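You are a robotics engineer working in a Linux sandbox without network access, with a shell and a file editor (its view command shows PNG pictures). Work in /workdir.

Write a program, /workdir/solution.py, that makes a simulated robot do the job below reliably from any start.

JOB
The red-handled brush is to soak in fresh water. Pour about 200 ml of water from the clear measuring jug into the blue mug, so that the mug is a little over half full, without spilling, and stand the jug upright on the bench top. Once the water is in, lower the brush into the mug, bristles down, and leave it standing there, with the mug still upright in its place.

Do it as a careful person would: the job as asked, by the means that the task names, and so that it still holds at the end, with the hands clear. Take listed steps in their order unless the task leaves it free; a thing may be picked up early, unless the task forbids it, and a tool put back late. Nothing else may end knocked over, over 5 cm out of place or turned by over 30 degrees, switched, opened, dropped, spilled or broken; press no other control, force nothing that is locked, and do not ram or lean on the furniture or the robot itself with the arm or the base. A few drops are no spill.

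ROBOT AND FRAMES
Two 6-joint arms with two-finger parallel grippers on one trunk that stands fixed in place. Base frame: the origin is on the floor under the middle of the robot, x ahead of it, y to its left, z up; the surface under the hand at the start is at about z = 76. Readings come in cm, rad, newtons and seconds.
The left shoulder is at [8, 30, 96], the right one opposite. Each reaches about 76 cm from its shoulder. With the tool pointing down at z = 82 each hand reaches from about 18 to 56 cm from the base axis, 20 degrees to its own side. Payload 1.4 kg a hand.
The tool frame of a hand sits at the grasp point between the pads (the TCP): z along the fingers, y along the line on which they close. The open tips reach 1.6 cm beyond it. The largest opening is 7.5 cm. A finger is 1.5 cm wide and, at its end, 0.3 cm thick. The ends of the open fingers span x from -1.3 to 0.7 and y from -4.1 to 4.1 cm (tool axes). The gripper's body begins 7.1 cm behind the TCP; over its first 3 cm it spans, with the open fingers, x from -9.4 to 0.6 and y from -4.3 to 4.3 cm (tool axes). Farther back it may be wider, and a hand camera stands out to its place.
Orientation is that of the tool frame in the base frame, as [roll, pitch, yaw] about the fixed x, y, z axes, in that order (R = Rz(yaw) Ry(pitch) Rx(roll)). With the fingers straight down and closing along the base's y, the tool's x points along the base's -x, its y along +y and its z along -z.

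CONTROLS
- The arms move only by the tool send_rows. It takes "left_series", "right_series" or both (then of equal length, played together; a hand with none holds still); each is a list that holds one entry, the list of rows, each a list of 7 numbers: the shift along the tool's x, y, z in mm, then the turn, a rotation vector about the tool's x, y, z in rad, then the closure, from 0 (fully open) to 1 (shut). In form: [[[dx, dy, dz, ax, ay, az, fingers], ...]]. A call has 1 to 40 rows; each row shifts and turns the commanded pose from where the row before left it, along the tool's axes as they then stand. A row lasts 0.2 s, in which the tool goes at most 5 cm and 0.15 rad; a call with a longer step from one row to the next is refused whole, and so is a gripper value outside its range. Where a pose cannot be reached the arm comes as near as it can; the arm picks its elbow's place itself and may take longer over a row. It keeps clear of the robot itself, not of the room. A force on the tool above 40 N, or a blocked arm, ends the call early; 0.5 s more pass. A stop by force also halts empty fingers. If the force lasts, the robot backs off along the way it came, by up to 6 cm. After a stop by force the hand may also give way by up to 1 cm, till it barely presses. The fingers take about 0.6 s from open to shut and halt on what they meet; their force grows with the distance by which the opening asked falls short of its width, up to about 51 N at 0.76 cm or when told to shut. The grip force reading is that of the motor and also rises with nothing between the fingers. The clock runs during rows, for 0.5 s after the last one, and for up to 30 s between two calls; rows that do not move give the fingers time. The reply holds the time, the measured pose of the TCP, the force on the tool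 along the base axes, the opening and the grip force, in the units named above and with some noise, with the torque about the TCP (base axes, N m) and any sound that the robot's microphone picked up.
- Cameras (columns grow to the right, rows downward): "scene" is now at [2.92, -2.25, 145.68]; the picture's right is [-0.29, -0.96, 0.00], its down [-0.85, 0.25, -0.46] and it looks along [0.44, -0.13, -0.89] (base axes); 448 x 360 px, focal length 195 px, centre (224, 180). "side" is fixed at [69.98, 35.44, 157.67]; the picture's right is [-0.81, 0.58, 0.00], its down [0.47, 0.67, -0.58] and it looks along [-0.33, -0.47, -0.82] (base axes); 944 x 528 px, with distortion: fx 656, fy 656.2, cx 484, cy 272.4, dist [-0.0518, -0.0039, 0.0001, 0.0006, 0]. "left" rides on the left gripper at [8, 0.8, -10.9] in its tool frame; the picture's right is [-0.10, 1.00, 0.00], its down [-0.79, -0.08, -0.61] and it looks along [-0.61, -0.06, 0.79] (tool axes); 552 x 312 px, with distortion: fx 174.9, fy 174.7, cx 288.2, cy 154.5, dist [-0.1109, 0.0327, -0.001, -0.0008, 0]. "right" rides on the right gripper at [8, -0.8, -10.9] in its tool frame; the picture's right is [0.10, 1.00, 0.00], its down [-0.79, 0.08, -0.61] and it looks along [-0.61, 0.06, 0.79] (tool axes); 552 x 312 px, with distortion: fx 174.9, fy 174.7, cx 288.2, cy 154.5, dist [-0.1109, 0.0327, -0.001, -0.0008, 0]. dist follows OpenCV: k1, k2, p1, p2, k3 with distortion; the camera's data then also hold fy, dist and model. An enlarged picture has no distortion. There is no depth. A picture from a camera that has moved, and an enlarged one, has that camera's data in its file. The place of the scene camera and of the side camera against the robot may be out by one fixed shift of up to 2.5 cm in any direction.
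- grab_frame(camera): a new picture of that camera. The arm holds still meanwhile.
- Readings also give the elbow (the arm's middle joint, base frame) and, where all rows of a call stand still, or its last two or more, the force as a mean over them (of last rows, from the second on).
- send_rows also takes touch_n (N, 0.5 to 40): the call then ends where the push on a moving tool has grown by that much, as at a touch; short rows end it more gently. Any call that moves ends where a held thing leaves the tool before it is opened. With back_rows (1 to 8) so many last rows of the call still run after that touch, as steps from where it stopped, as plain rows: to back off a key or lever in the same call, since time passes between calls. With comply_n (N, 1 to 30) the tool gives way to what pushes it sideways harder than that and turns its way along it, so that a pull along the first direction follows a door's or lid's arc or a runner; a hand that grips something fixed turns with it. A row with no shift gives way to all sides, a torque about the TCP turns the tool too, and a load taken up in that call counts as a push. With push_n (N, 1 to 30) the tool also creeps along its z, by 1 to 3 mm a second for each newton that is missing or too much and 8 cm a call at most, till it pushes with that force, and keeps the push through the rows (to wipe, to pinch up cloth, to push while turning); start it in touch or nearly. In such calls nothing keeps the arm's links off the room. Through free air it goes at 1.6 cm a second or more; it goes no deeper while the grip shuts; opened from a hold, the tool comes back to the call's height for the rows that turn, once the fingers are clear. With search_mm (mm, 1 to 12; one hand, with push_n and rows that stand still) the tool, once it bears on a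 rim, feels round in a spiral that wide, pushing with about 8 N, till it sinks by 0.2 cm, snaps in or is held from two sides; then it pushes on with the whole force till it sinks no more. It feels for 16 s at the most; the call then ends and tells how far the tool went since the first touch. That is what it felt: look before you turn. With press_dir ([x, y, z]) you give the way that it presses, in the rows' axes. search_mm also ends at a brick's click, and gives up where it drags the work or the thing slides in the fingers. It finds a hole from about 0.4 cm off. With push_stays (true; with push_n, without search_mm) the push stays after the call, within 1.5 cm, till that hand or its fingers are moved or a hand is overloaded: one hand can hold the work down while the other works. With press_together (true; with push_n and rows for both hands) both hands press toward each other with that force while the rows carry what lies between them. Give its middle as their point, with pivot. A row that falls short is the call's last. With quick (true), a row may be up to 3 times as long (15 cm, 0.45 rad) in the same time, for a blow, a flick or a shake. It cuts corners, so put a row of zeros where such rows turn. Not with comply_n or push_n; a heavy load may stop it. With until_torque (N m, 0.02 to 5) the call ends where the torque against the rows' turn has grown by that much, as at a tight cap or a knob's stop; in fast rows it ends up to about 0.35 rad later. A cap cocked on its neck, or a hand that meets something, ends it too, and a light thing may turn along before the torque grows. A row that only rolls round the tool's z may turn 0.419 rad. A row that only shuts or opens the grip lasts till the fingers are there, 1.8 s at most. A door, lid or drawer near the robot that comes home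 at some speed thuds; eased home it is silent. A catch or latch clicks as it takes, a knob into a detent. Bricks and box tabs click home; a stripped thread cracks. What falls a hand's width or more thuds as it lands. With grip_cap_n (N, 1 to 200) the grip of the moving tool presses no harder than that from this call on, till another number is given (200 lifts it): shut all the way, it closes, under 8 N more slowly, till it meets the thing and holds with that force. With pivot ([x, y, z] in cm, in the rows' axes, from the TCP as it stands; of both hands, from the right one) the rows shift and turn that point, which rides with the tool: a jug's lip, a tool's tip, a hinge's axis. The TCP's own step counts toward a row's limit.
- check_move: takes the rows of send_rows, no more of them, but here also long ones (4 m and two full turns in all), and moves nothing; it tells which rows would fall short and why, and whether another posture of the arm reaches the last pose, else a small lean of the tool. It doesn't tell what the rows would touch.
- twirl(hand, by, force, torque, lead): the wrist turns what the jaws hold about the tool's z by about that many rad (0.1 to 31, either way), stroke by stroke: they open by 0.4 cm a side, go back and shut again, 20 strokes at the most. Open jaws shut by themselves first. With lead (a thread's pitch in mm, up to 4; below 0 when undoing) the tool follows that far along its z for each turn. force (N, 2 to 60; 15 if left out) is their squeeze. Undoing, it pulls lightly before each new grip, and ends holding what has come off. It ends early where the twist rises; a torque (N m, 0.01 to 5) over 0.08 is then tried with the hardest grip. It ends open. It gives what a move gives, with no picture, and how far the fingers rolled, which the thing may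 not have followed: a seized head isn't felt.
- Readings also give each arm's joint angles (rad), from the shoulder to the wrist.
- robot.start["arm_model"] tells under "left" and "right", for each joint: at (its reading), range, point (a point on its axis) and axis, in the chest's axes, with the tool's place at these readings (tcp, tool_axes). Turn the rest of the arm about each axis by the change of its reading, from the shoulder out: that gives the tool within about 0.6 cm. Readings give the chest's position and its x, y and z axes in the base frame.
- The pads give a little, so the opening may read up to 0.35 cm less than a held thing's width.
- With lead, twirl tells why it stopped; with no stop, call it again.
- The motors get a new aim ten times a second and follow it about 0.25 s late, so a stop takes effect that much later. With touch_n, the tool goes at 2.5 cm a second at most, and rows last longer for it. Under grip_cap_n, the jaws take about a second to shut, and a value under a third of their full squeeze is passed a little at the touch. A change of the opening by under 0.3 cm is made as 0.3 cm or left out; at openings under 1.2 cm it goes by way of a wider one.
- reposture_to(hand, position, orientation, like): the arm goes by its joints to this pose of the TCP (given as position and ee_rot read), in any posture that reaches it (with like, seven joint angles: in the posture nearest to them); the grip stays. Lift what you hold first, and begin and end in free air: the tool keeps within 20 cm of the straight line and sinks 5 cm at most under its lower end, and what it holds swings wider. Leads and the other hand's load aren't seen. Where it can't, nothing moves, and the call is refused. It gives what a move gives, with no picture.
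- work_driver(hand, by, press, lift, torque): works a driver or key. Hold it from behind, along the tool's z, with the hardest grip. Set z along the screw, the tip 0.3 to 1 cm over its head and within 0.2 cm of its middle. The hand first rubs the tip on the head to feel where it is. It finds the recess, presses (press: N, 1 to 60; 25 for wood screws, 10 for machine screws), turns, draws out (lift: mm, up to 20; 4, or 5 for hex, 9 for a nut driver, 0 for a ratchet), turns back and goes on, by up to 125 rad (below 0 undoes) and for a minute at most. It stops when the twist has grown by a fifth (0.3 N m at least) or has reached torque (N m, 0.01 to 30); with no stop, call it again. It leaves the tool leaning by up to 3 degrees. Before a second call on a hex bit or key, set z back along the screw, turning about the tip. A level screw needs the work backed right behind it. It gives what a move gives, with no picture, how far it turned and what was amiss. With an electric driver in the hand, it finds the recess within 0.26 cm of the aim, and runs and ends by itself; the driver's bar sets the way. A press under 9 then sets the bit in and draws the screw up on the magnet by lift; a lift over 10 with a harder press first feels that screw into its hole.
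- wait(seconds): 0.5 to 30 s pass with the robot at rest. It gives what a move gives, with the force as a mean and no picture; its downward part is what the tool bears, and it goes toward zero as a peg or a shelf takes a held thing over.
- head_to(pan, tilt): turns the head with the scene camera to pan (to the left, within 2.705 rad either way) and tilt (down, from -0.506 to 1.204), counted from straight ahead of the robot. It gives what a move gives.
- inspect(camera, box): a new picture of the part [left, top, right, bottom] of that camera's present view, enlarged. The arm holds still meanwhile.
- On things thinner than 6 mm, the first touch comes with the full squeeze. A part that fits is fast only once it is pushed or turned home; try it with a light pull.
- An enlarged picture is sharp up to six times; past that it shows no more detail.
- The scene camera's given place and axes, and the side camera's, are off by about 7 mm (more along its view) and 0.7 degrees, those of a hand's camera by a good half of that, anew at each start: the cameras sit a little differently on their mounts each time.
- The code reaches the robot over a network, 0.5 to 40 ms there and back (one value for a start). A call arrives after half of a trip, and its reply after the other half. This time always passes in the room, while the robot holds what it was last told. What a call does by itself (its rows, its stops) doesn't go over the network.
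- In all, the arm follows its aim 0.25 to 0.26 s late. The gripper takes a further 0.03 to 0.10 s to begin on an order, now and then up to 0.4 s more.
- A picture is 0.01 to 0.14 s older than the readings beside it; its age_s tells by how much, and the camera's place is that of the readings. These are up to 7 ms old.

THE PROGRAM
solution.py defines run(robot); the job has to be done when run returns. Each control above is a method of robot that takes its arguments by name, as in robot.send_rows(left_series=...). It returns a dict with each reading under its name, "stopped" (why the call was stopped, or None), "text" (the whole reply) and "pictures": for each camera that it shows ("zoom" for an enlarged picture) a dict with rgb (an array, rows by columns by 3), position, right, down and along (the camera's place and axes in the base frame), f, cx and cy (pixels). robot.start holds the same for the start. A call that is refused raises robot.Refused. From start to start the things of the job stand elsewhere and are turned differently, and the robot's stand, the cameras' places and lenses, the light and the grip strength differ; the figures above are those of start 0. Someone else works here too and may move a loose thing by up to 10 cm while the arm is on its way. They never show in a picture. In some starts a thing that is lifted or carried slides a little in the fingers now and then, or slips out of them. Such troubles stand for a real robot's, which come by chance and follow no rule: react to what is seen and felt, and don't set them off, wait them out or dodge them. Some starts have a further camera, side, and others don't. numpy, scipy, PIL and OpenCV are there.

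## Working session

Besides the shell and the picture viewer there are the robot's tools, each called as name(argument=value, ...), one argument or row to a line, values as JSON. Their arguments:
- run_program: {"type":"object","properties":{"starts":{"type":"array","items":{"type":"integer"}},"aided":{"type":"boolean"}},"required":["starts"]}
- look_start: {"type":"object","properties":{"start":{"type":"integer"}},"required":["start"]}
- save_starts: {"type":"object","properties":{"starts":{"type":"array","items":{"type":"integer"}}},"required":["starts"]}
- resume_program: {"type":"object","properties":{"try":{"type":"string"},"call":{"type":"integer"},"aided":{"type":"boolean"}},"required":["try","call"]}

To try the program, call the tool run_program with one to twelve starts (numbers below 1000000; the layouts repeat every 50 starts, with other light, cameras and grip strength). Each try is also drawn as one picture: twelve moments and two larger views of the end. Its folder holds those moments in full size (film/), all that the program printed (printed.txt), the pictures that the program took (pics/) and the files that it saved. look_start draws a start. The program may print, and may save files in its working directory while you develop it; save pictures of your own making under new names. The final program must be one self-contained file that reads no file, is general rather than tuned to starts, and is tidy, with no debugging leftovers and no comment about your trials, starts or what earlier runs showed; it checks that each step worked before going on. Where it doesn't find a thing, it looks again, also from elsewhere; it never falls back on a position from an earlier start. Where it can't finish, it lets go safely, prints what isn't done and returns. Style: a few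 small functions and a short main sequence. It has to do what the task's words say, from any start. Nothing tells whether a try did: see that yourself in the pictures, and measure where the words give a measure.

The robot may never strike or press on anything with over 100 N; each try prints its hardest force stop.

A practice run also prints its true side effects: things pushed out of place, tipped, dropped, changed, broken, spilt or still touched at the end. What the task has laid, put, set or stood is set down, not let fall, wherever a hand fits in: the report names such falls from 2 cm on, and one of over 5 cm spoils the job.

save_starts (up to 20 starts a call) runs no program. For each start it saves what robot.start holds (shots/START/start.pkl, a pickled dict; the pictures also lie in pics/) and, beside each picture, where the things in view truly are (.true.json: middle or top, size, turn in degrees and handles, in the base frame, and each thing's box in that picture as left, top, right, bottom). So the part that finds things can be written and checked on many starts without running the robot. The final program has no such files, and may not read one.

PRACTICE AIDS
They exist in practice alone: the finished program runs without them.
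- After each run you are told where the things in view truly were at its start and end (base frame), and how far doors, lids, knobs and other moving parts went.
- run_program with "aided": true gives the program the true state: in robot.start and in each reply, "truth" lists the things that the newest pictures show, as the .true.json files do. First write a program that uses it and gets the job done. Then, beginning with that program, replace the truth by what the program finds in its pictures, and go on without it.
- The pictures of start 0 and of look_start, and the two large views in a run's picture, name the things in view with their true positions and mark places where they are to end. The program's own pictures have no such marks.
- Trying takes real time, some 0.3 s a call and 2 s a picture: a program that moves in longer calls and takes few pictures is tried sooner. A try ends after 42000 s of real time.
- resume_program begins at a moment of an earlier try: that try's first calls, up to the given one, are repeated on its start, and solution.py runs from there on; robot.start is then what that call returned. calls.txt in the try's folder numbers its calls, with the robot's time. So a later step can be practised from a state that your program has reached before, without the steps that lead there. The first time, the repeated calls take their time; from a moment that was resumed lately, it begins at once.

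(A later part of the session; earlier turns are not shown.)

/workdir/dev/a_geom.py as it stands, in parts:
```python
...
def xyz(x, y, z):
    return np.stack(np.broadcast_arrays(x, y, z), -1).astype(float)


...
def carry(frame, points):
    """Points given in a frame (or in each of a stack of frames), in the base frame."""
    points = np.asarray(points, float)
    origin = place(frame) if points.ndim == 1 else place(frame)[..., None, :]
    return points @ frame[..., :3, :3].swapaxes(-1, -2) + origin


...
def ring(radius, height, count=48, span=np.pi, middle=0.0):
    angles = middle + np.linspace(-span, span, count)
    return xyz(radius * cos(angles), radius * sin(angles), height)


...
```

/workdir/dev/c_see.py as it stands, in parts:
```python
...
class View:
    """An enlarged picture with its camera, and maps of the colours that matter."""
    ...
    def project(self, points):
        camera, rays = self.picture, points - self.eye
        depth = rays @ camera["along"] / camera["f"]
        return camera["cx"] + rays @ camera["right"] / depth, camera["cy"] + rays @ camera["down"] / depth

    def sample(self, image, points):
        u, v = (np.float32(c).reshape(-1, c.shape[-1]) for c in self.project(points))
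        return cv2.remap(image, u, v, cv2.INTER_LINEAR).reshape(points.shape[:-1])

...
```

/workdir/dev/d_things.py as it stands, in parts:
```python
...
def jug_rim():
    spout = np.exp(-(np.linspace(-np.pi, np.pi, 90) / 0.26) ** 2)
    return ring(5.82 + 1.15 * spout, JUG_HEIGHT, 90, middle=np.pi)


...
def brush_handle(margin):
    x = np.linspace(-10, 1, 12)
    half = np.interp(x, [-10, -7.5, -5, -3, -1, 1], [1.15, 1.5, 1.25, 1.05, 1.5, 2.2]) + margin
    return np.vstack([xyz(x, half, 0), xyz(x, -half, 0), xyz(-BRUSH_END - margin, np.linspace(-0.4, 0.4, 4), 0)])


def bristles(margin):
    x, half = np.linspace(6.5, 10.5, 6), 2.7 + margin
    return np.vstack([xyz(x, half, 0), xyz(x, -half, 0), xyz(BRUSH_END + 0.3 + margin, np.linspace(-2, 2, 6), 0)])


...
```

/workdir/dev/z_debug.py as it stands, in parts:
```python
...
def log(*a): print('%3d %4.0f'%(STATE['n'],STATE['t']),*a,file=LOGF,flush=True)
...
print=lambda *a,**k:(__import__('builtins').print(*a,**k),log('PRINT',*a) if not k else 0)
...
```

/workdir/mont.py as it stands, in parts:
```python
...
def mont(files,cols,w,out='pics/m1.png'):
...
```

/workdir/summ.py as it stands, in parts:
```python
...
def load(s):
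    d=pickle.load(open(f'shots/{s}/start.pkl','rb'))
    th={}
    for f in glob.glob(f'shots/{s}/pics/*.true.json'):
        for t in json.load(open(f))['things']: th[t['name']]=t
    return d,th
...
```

```bash
cd /workdir; cat dev/g_brush.py dev/h_main.py dev/z_debug.py
```

```text
# ---------------------------------------------------------------- the brush

def dipping(mug, heading, height):
    """Pose of the upright brush, its bristles' end so high over the mug's rim and its flat facing the heading."""
    return pose(place(mug) + np.multiply.outer(MUG_HEIGHT + BRUSH_END + height, Z)) @ about(Z, heading + np.pi) @ about(Y, np.pi / 2)


def plan_dip(arm, grip, mug, obstacles):
    """How freely the brush goes into the mug in this grip, and the heading for it."""
    headings = bearing(place(mug) - arm.base) + rad(np.arange(-45, 46, 5))
    heights = np.array([5, -2, MUG_FLOOR - MUG_HEIGHT])
    hands = np.array([dipping(mug, heading, heights) for heading in headings]) @ grip.hold
    free = np.minimum(ease(arm, hands, grip.opening, obstacles).min(1), PLENTY)
    best = np.argmax(free - 0.1 * abs(wrap(headings - bearing(place(mug)) + arm.side * rad(35))))
    return free[best], headings[best]


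def dip_options(arms, mug, obstacles):
    """Arms, grips and headings with which the brush can be stood in the mug."""
    options = [(arm, grip, *plan_dip(arm, grip, mug, obstacles)) for arm in arms for grip in DIP_GRIPS]
    options = [option for option in options if option[2] > ENOUGH]
    if not options:
        raise Trouble("the mug is out of reach")
    return options


def dip_merits(options, brushes, obstacles):
    """For each option, how well a brush lies for it."""
    free = np.array([np.minimum(grip_ease(arm, brushes, grip, obstacles), at_mug) for arm, grip, at_mug, _ in options])
    costs = np.array([grip.cost for _, grip, _, _ in options])
    return (3 * np.clip(free, -0.5, PLENTY).T + 2.0 * (free.T > ENOUGH) - costs).T


def bristle_edges(brush, eye):
    """Model of the bristles' two sides as they show from this place."""
    across = np.cross(X, carry(inv(brush), eye))
    across /= norm(across)
    half, line = abs(across) @ [0, 2.7, 0.8], np.outer(np.linspace(7.2, 10.4, 8), X)
    return [("dark", np.vstack([line + (half + margin) * across, line - (half + margin) * across]), weight)
            for margin, weight in ((-0.35, 1.0), (0.5, -1.0))]


def line_up(arm, eyes, mug, heading):
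    """Bring the bristles just over the middle of the mug; returns how the brush sits in the hand."""
    for height in (2.5, 1.2):
        arm.trim()
        view, across = eyes.look(carry(mug, 18 * Z), 32), eyes.look_across(arm, mug)
        brush, score = in_hand(arm, view, BRUSH.fine, arm.grip.hold, 2.8, [0.1, 0.6, 0.05])
        if across:
            brush = set_depth(view, across, bristle_edges(brush, across.eye), brush)
        hold = inv(brush) @ arm.pose
        goal = dipping(mug, heading, height) @ hold
        if score < 0.18 or arm.slack(goal) < 0.03:
            raise Trouble("the brush has slid in the fingers")
        arm.move(goal)
    return hold


def dip(arm, eyes, mug, heading):
    """Turn the held brush upright, lower it to the bottom of the mug and let go."""
    hold = arm.grip.hold
    arm.rise(place(arm.goal)[2] + 10)
    arm.swing(dipping(pose([46, 16 * arm.side, BENCH]), 0, 6) @ hold)
    eyes.confirm(MUG, mug)
    arm.swing(dipping(mug, heading, 4.5) @ hold)
    for aside in (0, 0.7, -0.7):
        hold = pose(aside * Y) @ line_up(arm, eyes, mug, heading)
        arm.move(dipping(mug, heading, 1.0) @ hold)
        arm.move(dipping(mug, heading, -2.0) @ hold, step=0.6)
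        if place(arm.pose)[2] - place(arm.goal)[2] < 1.0:
            break
        arm.move(dipping(mug, heading, 3) @ hold)
    else:
        raise Trouble("the brush catches on the mug's rim")
    arm.move(dipping(mug, heading, MUG_FLOOR - MUG_HEIGHT) @ hold, step=0.6)
    arm.grip = arm.grip._replace(back=-7 * arm.grip.hold[:3, 2])
    arm.release(108)


def brush_in_mug(eyes, mug):
    """Whether the red handle rises out of the mug."""
    model = [("red", xyz(0, 0, np.arange(4, 11.5, 0.5)), 1.0)]
    _, score = eyes.look(carry(mug, 14 * Z), 32).fit(model, mug @ pose(MUG_HEIGHT * Z), [2, 2, 0], [0.5, 0.5, 0])
    return score > 0.6


def stand_brush(arms, eyes):
    """Returns whether the brush stands in the upright mug."""
    dipped = False
    for _ in range(ROUNDS):
        with recovery(arms):
            mug = eyes.find(MUG)
            if dipped and brush_in_mug(eyes, mug):
                print("The brush stands in the mug.")
                return True
            jug, brush = eyes.find(JUG), eyes.find(BRUSH)
            obstacles = np.vstack([posts(MUG, mug), posts(JUG, jug)])
            options = dip_options(arms, mug, obstacles)
            merits = dip_merits(options, brush, obstacles)
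            if merits.max() > 1.5:
                arm, grip, _, heading = options[merits.argmax()]
                take(arm, eyes, BRUSH, brush, grip, BRUSH_KILOS)
                dipped = True
                dip(arm, eyes, mug, heading)
            else:
                shift_thing(arms, eyes, BRUSH, brush, BRUSH_GRIPS, obstacles,
                            lambda brushes: dip_merits(options, brushes, obstacles).max(0), BRUSH_KILOS)
    return False


def get_ready(arms, eyes):
    """Returns whether the camera's place is known."""
    for _ in range(3):
        with recovery(arms):
            for arm in arms:
                arm.park()
            eyes.calibrate()
            return True
    return False


def run(robot):
    arms = [Arm(robot, "right"), Arm(robot, "left")]
    eyes = Eyes(robot, arms)
    if not (get_ready(arms, eyes) and fill_mug(arms, eyes)):
        print("Not done: pouring 200 ml into the mug and standing the jug on the bench; the brush is not in the mug.")
    elif not stand_brush(arms, eyes):
        print("Not done: the water is in the mug, but the brush does not stand in it.")


# ---- debugging hooks (development only)
import pickle
np.set_printoptions(precision=1,suppress=True,linewidth=200); deg=np.degrees
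TRUTH={}; LOGF=open('log.txt','w'); STATE={'t':0,'n':0}; VIEWS=[]; DATA=[]
NAMES={'jug':'measuring jug','mug':'mug','brush':'dusting brush'}
def log(*a): print('%3d %4.0f'%(STATE['n'],STATE['t']),*a,file=LOGF,flush=True)
class Spy:
    def __init__(s,r): s.r=r; s.start=r.start; s.Refused=r.Refused; s.note(r.start)
    def note(s,r):
        for t in r.get('truth',[]):
            o=TRUTH.get(t['name'])
            TRUTH[t['name']]=t
        STATE['t']=r.get('time',STATE['t']); STATE['F']=r.get('right_wrist_force',STATE.get('F'))
        if r.get('stopped'): log('STOPPED',r['stopped'])
        for l in r.get('text','').split('\n'):
            if any(w in l for w in('sound','heard','microphone','out of reach')): log('TEXT',l[:200])
    def __getattr__(s,n):
        def f(**k):
            STATE['n']+=1; r=getattr(s.r,n)(**k); s.note(r); return r
        return f
def truepose(name,guess):
    t=TRUTH.get(NAMES[name])
    if not t or 'handles' not in t: return None
    c,h={'jug':([1.55,0,7.25],[9.62,0,8.0]),'mug':([1.9,0,4.75],[7.25,0,5.5]),'brush':([0,0,0],[-6.4,0,0])}[name]
    def f(x):
        P=pose(x[:3])@guess@pose(turn=x[3:])
        return np.r_[(carry(P,c)-t['centre'])/.04,(carry(P,h)-t['handles'][0])/.04,(deg(np.arccos(np.clip(P[2,2],-1,1)))-t['tilt'])/.4*(name!='brush'),x[3:]/.1]
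    x=least_squares(f,np.zeros(6)+1e-3).x
    return pose(x[:3])@guess@pose(turn=x[3:])
def cmp(name,P):
    T=truepose(name,P)
    if T is None: return ''
    pt={'jug':JUG_LIP,'mug':[0,0,9.5],'brush':[11,0,0]}[name]
    return 'true-est pt %s rot %s tilt %s'%(carry(T,pt)-carry(P,pt),deg(turn_between(P,T)@P[:3,:3]).round(0),TRUTH[NAMES[name]]['tilt'])
def fp(P): return '(%.1f %.1f %.1f %.0f)'%(*place(P),deg(bearing(P[:3,0])))
def note(tag,arm,hold,score):
    name='brush' if abs(arm.grip.hold[2,3])<3 else 'jug'; P=arm.pose@inv(hold); T=truepose(name,P); M=truepose('mug',pose([55,0,76]))
    rel=carry(T,JUG_LIP if name=='jug' else [11,0,0])-carry(M,9.5*Z) if T is not None and M is not None else ''
    DATA.append(dict(tag=tag,pose=arm.pose,hold=arm.grip.hold,est=hold,T=T,M=M,view=VIEWS[-1][3],offset=VIEWS[-1][1],target=VIEWS[-1][2][0]))
    log(tag,'s%.2f w%.2f'%(score,arm.width),'tilt %.1f'%deg(np.arccos(P[2,2])),'lead %.1f'%norm(place(arm.sent)-place(arm.pose)),'err',place(arm.pose)-place(arm.goal),cmp(name,P),'rel',rel)
def hook(cls,name,after):
    old=getattr(cls,name) if cls else globals()[name]
    def new(*a,**k):
        try: r=old(*a,**k)
        except Trouble as t: log('TROUBLE in',name,t,'s%.2f share %.2f'%(STATE.get('score',0),STATE.get('share',0))); raise
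        after(r,*a); return r
    setattr(cls,name,new) if cls else globals().__setitem__(name,new)
def gdesc(g):
    h=g.hold
    return 'rim%d/%d'%(deg(bearing(place(h))),deg(np.arccos(-h[2,2]))) if h[2,3]>11 else 'side%d/%d'%(np.sign(h[1,2]),deg(np.arcsin(-h[2,2]))+.5) if h[2,3]>5 else 'x%.0f a%.0f %+d'%(h[0,3],-deg(np.arcsin(h[0,2])),np.sign(h[0,0]))
hook(View,'fit',lambda r,*a:STATE.__setitem__('score',r[1]))
hook(Eyes,'look',lambda r,e,*a:VIEWS.append((STATE['n'],e.offset,a,r.picture)))
hook(Eyes,'calibrate',lambda r,e,*a:log('offset',e.offset))
hook(Eyes,'check',lambda r,e,t,f,*a:log('check',t.name,'s%.2f'%STATE['score'],None if r is None else fp(r)+' '+cmp(t.name,r)))
hook(None,'jug_level',lambda r,*a:log('level %.2f'%r))
hook(None,'plan_pour',lambda r,a,m,l:log('pour plan',gdesc(r[0]),'%.0f'%deg(r[1]-bearing(place(m)))))
hook(None,'plan_shift',lambda r,*a:log('shift',r[0].name,gdesc(r[1]),r[2],'%.0f'%deg(r[3])))
hook(None,'check_hold',lambda r,a,t:None if a.grip.widths[1]-a.grip.widths[0]<.2 else log('held',t.name,gdesc(a.grip),'w%.2f'%a.width,'err',place(a.pose)-place(a.goal),cmp(t.name,a.pose@inv(a.grip.hold))))
hook(None,'in_hand',lambda r,a,*k:note('inhand',a,inv(r[0])@a.pose,r[1]) or STATE.__setitem__('arm',a))
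def sd(r,v,ac,m,f):
    a=STATE['arm']; name='brush' if abs(a.grip.hold[2,3])<3 else 'jug'
    DATA[-1].update(across=ac.picture,eye=ac.eye,head=v.eye,frame=f,balls=a.balls(),hview=v.picture)
    log('depth','s%.2f share %.2f'%(STATE['score'],STATE['share']),place(r)-place(f),cmp(name,r))
hook(None,'set_depth',sd)
hook(Eyes,'look_across',lambda r,e,a,m:log('across s%.2f'%STATE['score'],None if r is None else r.eye-r.picture['position']))
hook(View,'shown',lambda r,*a:STATE.__setitem__('share',r[1]))
hook(Eyes,'confirm',lambda r,e,t,f:log('confirm',t.name,'s%.2f share %.2f'%(STATE['score'],STATE['share']),cmp(t.name,f)[:28]))
def mc(r,e,m):
    a=e.arms[0]; J=truepose('jug',a.pose@inv(a.grip.hold)) if a.grip is not None else None; M=truepose('mug',m) if J is not None else None
    log('mug %.0f ml'%r,'t %.1f'%STATE['t'],'' if J is None else 'tilt %.1f lip %s lead %.1f'%(deg(np.arccos(J[2,2])),carry(J,JUG_LIP)-carry(M,9.5*Z),norm(place(a.sent)-place(a.pose))))
hook(None,'mug_content',mc)
hook(None,'brush_in_mug',lambda r,*a:log('in mug',r,'s%.2f'%STATE['score']))
print=lambda *a,**k:(__import__('builtins').print(*a,**k),log('PRINT',*a) if not k else 0)
_send=Arm.send
def send(arm,commands):
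    last=commands[-1]; first=arm.sent; p0=arm.pose
    try: _send(arm,commands)
    finally:
        STATE['lead']=max(STATE.get('lead',0),norm(place(last)-place(arm.pose)))
        if 0<arm.kilos<0.1 and place(arm.goal)[2]<104 and abs(arm.goal[2,2])<.6 and place(last)[2]<place(first)[2]-2: log('   down err',place(arm.pose)-place(arm.goal),'z %.1f'%place(arm.goal)[2],{m:TRUTH[m]['centre'] for m in ('mug','dusting brush') if m in TRUTH})
        if arm.kilos>0.2 and VERBOSE: log('   send',len(commands),'cmd %.1f/%.2f'%(norm(place(last)-place(first)),norm(turn_between(first,last))),'went %.1f/%.2f'%(norm(place(p0)-place(arm.pose)),norm(turn_between(p0,arm.pose))),'lead %.1f/%.2f'%(norm(place(last)-place(arm.pose)),norm(turn_between(arm.pose,last))),'dq',(arm.joints(last)-arm.joints(arm.pose))*100,'F',STATE.get('F'))
Arm.send=send; VERBOSE=False
_run=run
def run(robot):
    try: _run(Spy(robot))
    finally: pickle.dump(VIEWS,open('views.pkl','wb')); pickle.dump(DATA,open('data.pkl','wb')); log('END lead %.1f'%STATE.get('lead',0),{n:(TRUTH[m]['centre'],TRUTH[m].get('tilt')) for n,m in NAMES.items() if m in TRUTH})
```

```bash
cd /workdir; cat tv10.py; cat mont.py; cat tv11.py; cat ed.py; cat mk.sh; ls runs | tail -8; grep -E "inhand|depth|across| ml |down err|TROUBLE|STOP|END" runs/029_start48/log.txt | cut -c1-200
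```

```text
import pickle,sys
exec(''.join(open('dev/'+f).read() for f in 'a_geom.py b_arm.py c_see.py d_things.py e_handle.py f_pour.py g_brush.py'.split()))
from mont import mont
np.set_printoptions(precision=2,suppress=True,linewidth=200); deg=np.degrees
if __name__=='__main__':
  ims=[]
  for r,ns in (('025_start49',(62,64,74,87,89)),('025_start27',(40,52,55,65,67,121,125,127,136,157))):
    V={v[0]:v for v in pickle.load(open(f'runs/{r}/views.pkl','rb'))}
    for n in ns:
        a=V[n][3]['rgb']; h,w=a.shape[:2]; ims.append(a[h//2-130:h//2+70,w//2-100:w//2+120])
  mont(ims,5,300)
import sys,glob
from PIL import Image
def mont(files,cols,w,out='pics/m1.png'):
    ims=[Image.open(f).convert('RGB') if isinstance(f,str) else Image.fromarray(f) for f in files]
    ims=[i.resize((w,round(i.height*w/i.width)),Image.LANCZOS) for i in ims]
    rows=[ims[i:i+cols] for i in range(0,len(ims),cols)]
    W=Image.new('RGB',(w*cols,sum(max(i.height for i in r) for r in rows))); y=0
    for r in rows:
        for k,i in enumerate(r): W.paste(i,(k*w,y))
        y+=max(i.height for i in r)
    W.save('/workdir/'+out)
if __name__=='__main__': mont(sys.argv[3:],int(sys.argv[1]),int(sys.argv[2]))
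from tv10 import *
import re
def content(view,mug,dbg=False):
    levels = np.arange(1.5, 9.3, 0.05)
    wall = np.array([ring(MUG_BORE - 0.05, level, 25, 0.9, bearing(place(mug) - view.eye)) for level in levels]) + place(mug)
    rays = view.eye - wall
    mouth = wall + rays * (BENCH + MUG_HEIGHT - wall[..., 2:]) / rays[..., 2:] - place(mug)
    shown = (norm(mouth[..., :2], axis=-1) < MUG_BORE - 0.2) & (view.sample(view.clear, wall) > 0.5)
    colour = view.sample(view.grey, wall)
    steps = (colour[:-12] - colour[12:]) * (shown[:-12] & shown[12:])
    edges = levels[6:-6][steps.argmax(0)]; s=steps.max(0)
    return edges,s
for r in ('025_start49','025_start27'):
    L=open(f'runs/{r}/log.txt').read()
    m=re.search(r'check mug s\S+ \((\S+) (\S+)',L); M=pose([float(m[1]),float(m[2]),76])
    V={v[0]:v for v in pickle.load(open(f'runs/{r}/views.pkl','rb'))}
    for l in L.split('\n'):
        if ' ml ' in l:
            n=int(l.split()[0]); x=V[n]; v=View(x[3],x[1],x[2][0]); e,s=content(v,M); ok=s>.08
            print(n,l.split('ml')[1][:20],'n%d'%ok.sum(),'step %.2f'%np.median(s),'ml %.0f'%((np.median(e[ok])-.6)*38.5) if ok.sum()>3 else '', np.where(ok,e,0)[::2].round(1))
def sub(f,a,b,n=1):
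    f='dev/'+f; s=open(f).read(); assert s.count(a)>=1,(f,a); open(f,'w').write(s.replace(a,b) if n==0 else s.replace(a,b,n))
def cut(f,a,b,new):
    f='dev/'+f; s=open(f).read(); i=s.index(a); j=len(s) if b is None else s.index(b,i); open(f,'w').write(s[:i]+new+s[j:])
#!/bin/sh
cd /workdir/dev; cat "$@" > ../solution.py
026_start38
026_start48
026_start7
027_start48
028_start48
029_start0
029_start48
029_start7
 19   29 mug 0 ml t 28.8 
 45   62 inhand s0.44 w0.96 tilt 5.4 lead 6.6 err [ 0.  -0.3  0.2] true-est pt [ 1.1 -0.3 -1.7] rot [ 1. -0.  2.] tilt 5 rel [  3.3 -11.5   5.1]
 67   78 inhand s0.43 w0.96 tilt 34.3 lead 9.4 err [-0.  -0.   0.1] true-est pt [ 1.6 -0.2 -1.8] rot [-0.  0.  2.] tilt 34 rel [ 1.7 -2.8  7.7]
 69   78 across s0.37 [-0.1 -0.1 -1.6]
 69   78 depth s0.66 share 1.00 [ 2.2 -0.  -1.9] true-est pt [-0.6 -0.   0.2] rot [-0.  0.  2.] tilt 34
 81   87 mug 0 ml t 86.9 tilt 54.9 lip [-0.9 -0.1  4.4] lead 7.1
 83   88 mug 313 ml t 87.8 tilt 55.9 lip [-0.8 -0.   4.3] lead 6.6
 98  115 mug 68 ml t 115.2 
114  140 inhand s0.47 w0.96 tilt 4.2 lead 6.0 err [ 0.1 -0.2  0.2] true-est pt [ 1.2 -0.3 -1.5] rot [-0.  0.  2.] tilt 4 rel [  3.6 -11.5   5.8]
136  156 inhand s0.42 w0.96 tilt 37.3 lead 8.0 err [-0.1  0.1 -0.1] true-est pt [ 1.6 -0.1 -1.9] rot [ 1.  0. -0.] tilt 37 rel [ 1.6 -2.4  6.8]
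138  156 across s0.37 [-0.1 -0.1 -1.6]
138  156 depth s0.60 share 1.00 [ 2.1 -0.  -1.9] true-est pt [-0.2  0.   0. ] rot [-2.  1. -0.] tilt 37
146  162 mug 0 ml t 162.5 tilt 56.9 lip [-0.6  0.1  3.8] lead 6.5
148  164 mug 307 ml t 163.6 tilt 58.3 lip [-0.3  0.3  3.9] lead 5.8
162  188 mug 134 ml t 188.0 
178  212 inhand s0.48 w0.96 tilt 4.1 lead 5.3 err [ 0.2 -0.1  0.2] true-est pt [ 1.5 -0.2 -1.7] rot [-0.  0.  1.] tilt 4 rel [  3.8 -11.4   6. ]
200  228 inhand s0.40 w0.96 tilt 40.5 lead 6.6 err [0. 0. 0.] true-est pt [ 1.8 -0.1 -1.9] rot [-1. -0. -0.] tilt 41 rel [ 1.8 -2.4  6.2]
202  228 across s0.35 [-0.1 -0.1 -1.6]
202  228 depth s0.64 share 1.00 [ 2.1 -0.  -1.8] true-est pt [-0.2 -0.1 -0. ] rot [-1. -0. -0.] tilt 41
210  235 mug 165 ml t 234.6 tilt 60.9 lip [-0.2 -0.2  3.4] lead 5.5
212  236 mug 200 ml t 235.7 tilt 61.6 lip [-0.1 -0.1  3.3] lead 4.9
226  260 mug 211 ml t 260.1 
226  260 PRINT The mug holds about 211 ml and the jug stands on the bench.
276  336 across s0.56 [-1.5  1.4  0.2]
276  336 inhand s0.28 w3.02 tilt 87.0 lead 0.8 err [-0.  -0.1  0. ] true-est pt [ 0.7  0.2 -0.7] rot [-0.  0. -0.] tilt 88 rel [-0.9 -0.   3.1]
276  336 depth s0.01 share 1.00 [0. 0. 0.] true-est pt [ 0.7  0.2 -0.7] rot [-0.  0. -0.] tilt 88
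281  339 across s0.55 [-1.5  1.4  0.3]
281  339 inhand s0.25 w3.02 tilt 89.4 lead 0.4 err [-0.  -0.1  0. ] true-est pt [ 0.9  0.1 -1. ] rot [ 0.  1. -0.] tilt 91 rel [1.1 0.5 1.9]
281  339 depth s0.01 share 1.00 [0. 0. 0.] true-est pt [ 0.9  0.1 -1. ] rot [ 0.  1. -0.] tilt 91
284  344    down err [ 0.1 -0.1  0. ] z 101.1 {'mug': [60.2, 2.4, 80.7], 'dusting brush': [60.8, 4.4, 93.6]}
285  348    down err [ 0.2 -0.3  1. ] z 94.2 {'mug': [60.2, 2.4, 80.7], 'dusting brush': [60.8, 4.1, 87.7]}
292  358 END lead 7.1 {'jug': ([56.9, -23.3, 83.2], 0), 'mug': ([60.2, 2.4, 80.7], 0), 'brush': ([60.9, 3.8, 87.7], 90)}
```

```bash
cd /workdir; grep -E " ml |depth|TROUBLE|STOP|END" runs/029_start7/log.txt | cut -c1-180 | head -20;  grep -E " ml |depth|across|TROUBLE|STOP|END" runs/029_start0/log.txt | cut -c1-180; cat > t2.py <<'E'
from tv10 import *
ims=[]
for r,ns in (('029_start48',(81,83,146,148,210,212)),('029_start7',(107,109))):
    V={v[0]:v for v in pickle.load(open(f'runs/{r}/views.pkl','rb'))}
    for n in ns:
        if n not in V: print(n,sorted(V)); continue
        a=V[n][3]['rgb']; h,w=a.shape[:2]; ims.append(a[h//2-150:h//2+70,w//2-110:w//2+130])
mont(ims,4,380)
E
python t2.py
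```

```text
 19   29 mug 0 ml t 28.7 
 43   65 mug 0 ml t 64.8 
 93  111 depth s0.33 share 1.00 [ 1.7  0.1 -1.3] true-est pt [-0.8  0.   0.2] rot [-2.  1.  2.] tilt 34
103  118 mug 0 ml t 117.8 tilt 51.8 lip [-1.5 -0.2  4.1] lead 7.7
105  119 mug 0 ml t 118.7 tilt 53.9 lip [-1.4 -0.2  3.7] lead 7.6
107  120 mug 0 ml t 119.6 tilt 55.9 lip [-1.2 -0.2  3.5] lead 7.2
109  120 mug 308 ml t 120.5 tilt 57.6 lip [-1.4 -0.3  3.3] lead 7.0
110  123 STOPPED stopped in row 5 (right hand): the arm was blocked; the commanded pose is now the measured one
125  147 mug 0 ml t 146.7 
125  147 TROUBLE in plan_pour the mug is out of reach s0.51 share 1.20
132  150 mug 0 ml t 149.8 
132  150 TROUBLE in plan_pour the mug is out of reach s0.51 share 1.20
139  153 mug 0 ml t 152.8 
139  153 TROUBLE in plan_pour the mug is out of reach s0.51 share 1.20
146  156 mug 0 ml t 155.8 
146  156 TROUBLE in plan_pour the mug is out of reach s0.52 share 1.20
153  159 mug 0 ml t 158.9 
153  159 TROUBLE in plan_pour the mug is out of reach s0.51 share 1.20
160  162 mug 0 ml t 161.9 
160  162 TROUBLE in plan_pour the mug is out of reach s0.51 share 1.20
 19   29 mug 0 ml t 28.9 
 43   68 mug 0 ml t 67.8 
 86  107 across s0.29 [-0.2 -0.2 -2.8]
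 86  107 depth s0.21 share 0.91 [0. 0. 0.] true-est pt [ 2.4  0.2 -1.7] rot [-4.  1. -2.] tilt 33
 97  115 mug 0 ml t 114.7 tilt 53.0 lip [ 2.1 -1.1  2.4] lead 7.0
 99  116 mug 0 ml t 115.6 tilt 54.7 lip [ 1.9 -1.2  2.2] lead 6.9
101  116 mug 0 ml t 116.5 tilt 57.1 lip [ 2.1 -1.2  2. ] lead 6.9
103  117 mug 98 ml t 117.4 tilt 58.7 lip [ 1.8 -1.3  2.1] lead 6.7
105  118 mug 144 ml t 118.5 tilt 59.8 lip [ 2.  -1.1  2.5] lead 6.0
107  120 mug 171 ml t 119.6 tilt 60.7 lip [ 1.6 -1.3  2.5] lead 5.7
109  121 mug 204 ml t 120.7 tilt 61.6 lip [ 1.6 -1.3  2.6] lead 5.1
123  142 mug 215 ml t 142.3 
123  142 PRINT The mug holds about 215 ml and the jug stands on the bench.
173  213 across s0.55 [ 0.4 -0.4 -0.3]
173  213 depth s0.06 share 1.00 [0. 0. 0.] true-est pt [ 1.  -0.1 -1.3] rot [-0.  2. -0.] tilt 90
178  216 across s0.54 [ 0.4 -0.4 -0.2]
178  216 depth s0.04 share 1.00 [0. 0. 0.] true-est pt [ 1.4 -0.1 -1.5] rot [-0.  2. -0.] tilt 93
189  236 END lead 7.1 {'jug': ([61.7, -18.8, 83.2], 0), 'mug': ([58.1, 1.6, 80.7], 0), 'brush': ([57.5, 3.5, 86.8], 115)}
```

View /workdir/pics/m1.png

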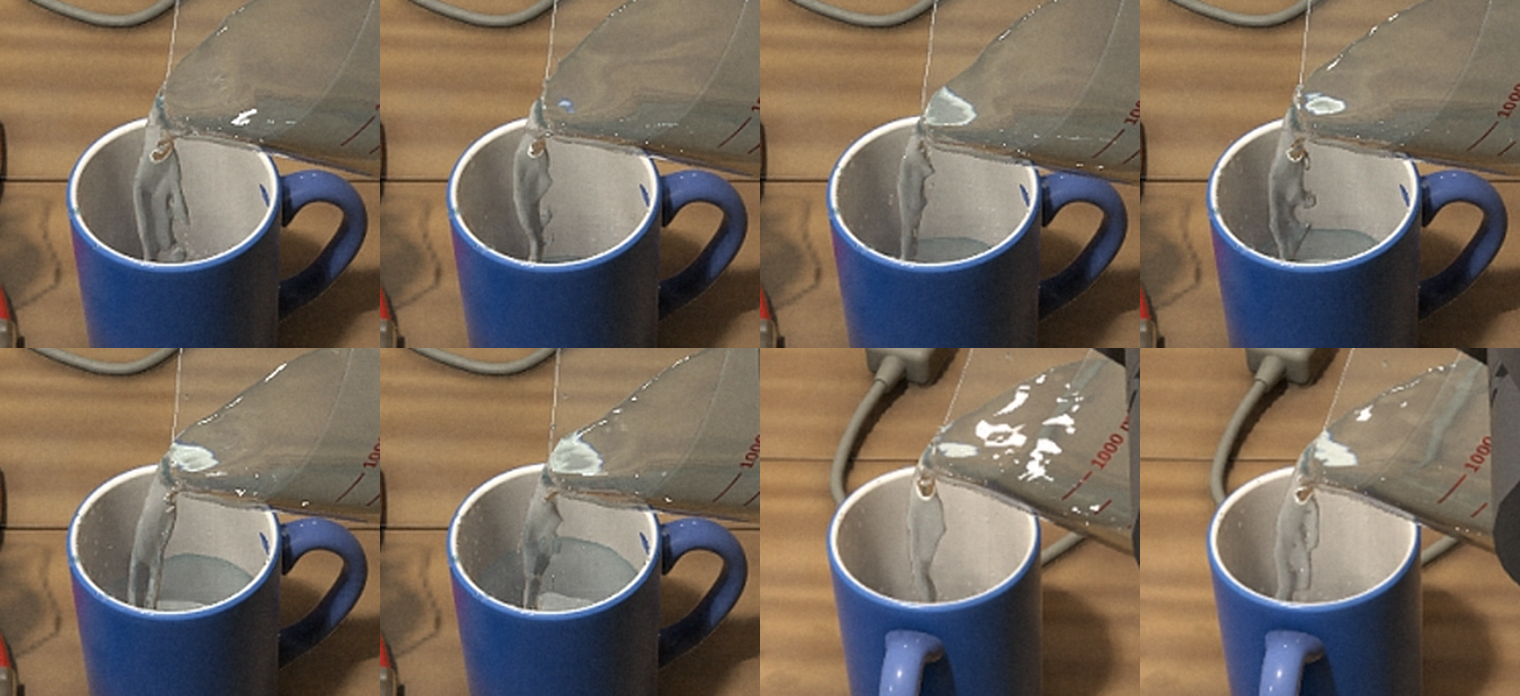

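```bash
cd /workdir; grep -E "TEXT" runs/029_start48/log.txt | cut -c1-260 | head; cat > t3.py <<'E'
from tv10 import *
ims=[]
for r in sys.argv[1:]:
    for d in pickle.load(open(f'runs/{r}/data.pkl','rb')):
        if 'across' not in d: continue
        p=d['across']; v=View(p,d['eye']-p['position'],carry(d['M'],12*Z)); a=p['rgb'].copy()
        br=abs(d['hold'][2,3])<3
        pts=np.vstack([brush_handle(0),bristles(0)]) if br else jug_rim()
        for P,c in ((d['T'],(0,255,0)),(d['frame'],(255,0,255))):
            for u,w in np.transpose(v.project(carry(P,pts))): cv2.circle(a,(int(u),int(w)),1,c,-1)
        for u,w in np.transpose(v.project(carry(d['M'],ring(3.68,9.5,20)))): cv2.circle(a,(int(u),int(w)),1,(255,255,0),-1)
        ims.append(a); print(r,br,a.shape,v.eye,v.scale)
mont(ims,3,520)
E
python t3.py 029_start48 029_start0 029_start7
```

```text
 90  105 TEXT right hand out of reach, approached as far as the arm can: row 1 (row 1: the arm can't take that pose from this posture; short by 0.0 cm and 0.052 rad)
154  180 TEXT right hand out of reach, approached as far as the arm can: row 1 (row 1: the arm can't take that pose from this posture; short by 0.0 cm and 0.052 rad)
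029_start48 False (315, 552, 3) [ 22.55  44.69 103.78] 10.136713024178082
029_start48 False (315, 552, 3) [ 22.57  44.74 103.65] 10.139183254539239
029_start48 False (315, 552, 3) [ 22.53  44.66 103.56] 10.14895904265573
029_start48 True (315, 552, 3) [ 20.98 -43.48 105.82] 10.106111315434068
029_start48 True (315, 552, 3) [ 20.95 -43.46 105.86] 10.104771613972924
029_start0 False (315, 552, 3) [ 22.53  44.64 102.47] 10.193522261602698
029_start0 True (315, 552, 3) [ 23.01 -45.25 105.41] 10.044731928314713
029_start0 True (315, 552, 3) [ 23.   -45.24 105.44] 10.043957843121012
029_start7 False (315, 552, 3) [ 24.49  46.5  104.37] 9.895835280241373
```

View /workdir/pics/m1.png

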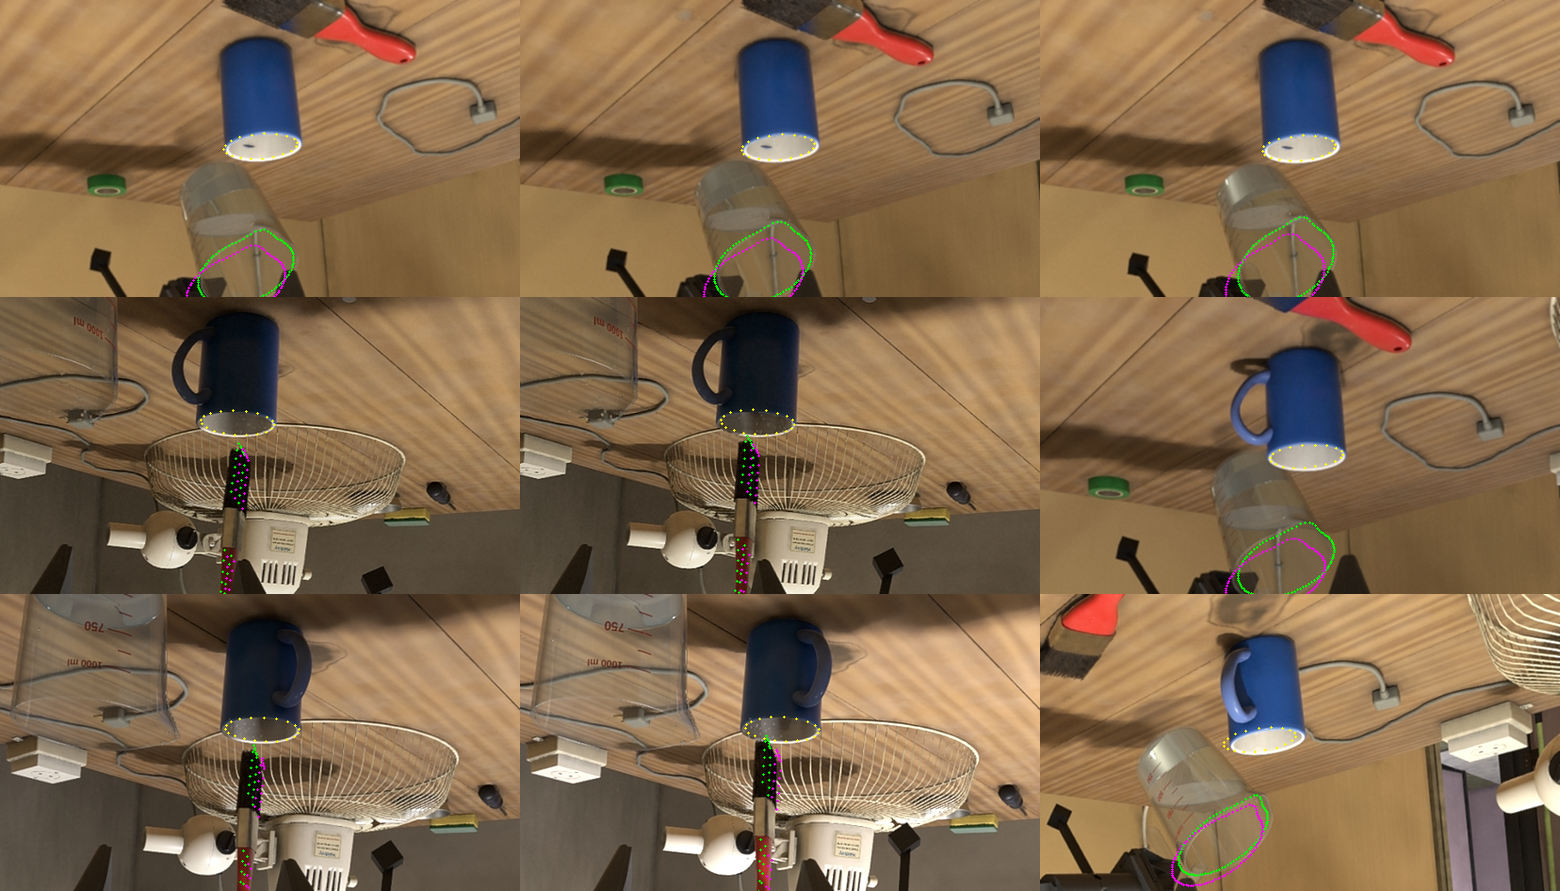

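```bash
cd /workdir; cat > t4.py <<'E'
from tv10 import *
ims=[]
for r,i in (('029_start48',0),('029_start0',0),('029_start7',0),('029_start48',3),('029_start0',1)):
    d=[d for d in pickle.load(open(f'runs/{r}/data.pkl','rb')) if 'across' in d][i]
    p=d['across']; v=View(p,d['eye']-p['position'],carry(d['M'],12*Z)); a=p['rgb']
    br=abs(d['hold'][2,3])<3
    g=lambda m:np.uint8(np.clip(m,0,1)*255)[...,None].repeat(3,2)
    s=np.s_[100:315,150:400]
    rgb=v.rgb; warm=np.log(rgb[...,0]/rgb[...,2]); wood=np.percentile(warm,65); light=rgb.max(2)/np.median(rgb.max(2)[abs(warm-wood)<.1])
    ims+=[a[s],g(v.maps['dark' if br else 'rim'])[s],g(v.grey/1.5)[s],g(light/1.5)[s] if br else g(v.maps['glaze'])[s]]
    if br:
        pts=carry(d['T'],xyz(np.linspace(7,10.5,6),0,0))[None]
        print(v.sample(light,pts),v.sample(v.grey,pts),wood)
mont(ims,4,380)
E
python t4.py
```

```text
[[0.08 0.1  0.1  0.1  0.11 0.1 ]] [[-0.26 -0.48 -0.49 -0.48 -0.5  -0.44]] 0.5708298
[[0.14 0.1  0.11 0.1  0.1  0.11]] [[-0.68 -0.7  -0.59 -0.66 -0.62 -0.88]] 0.4908994
```

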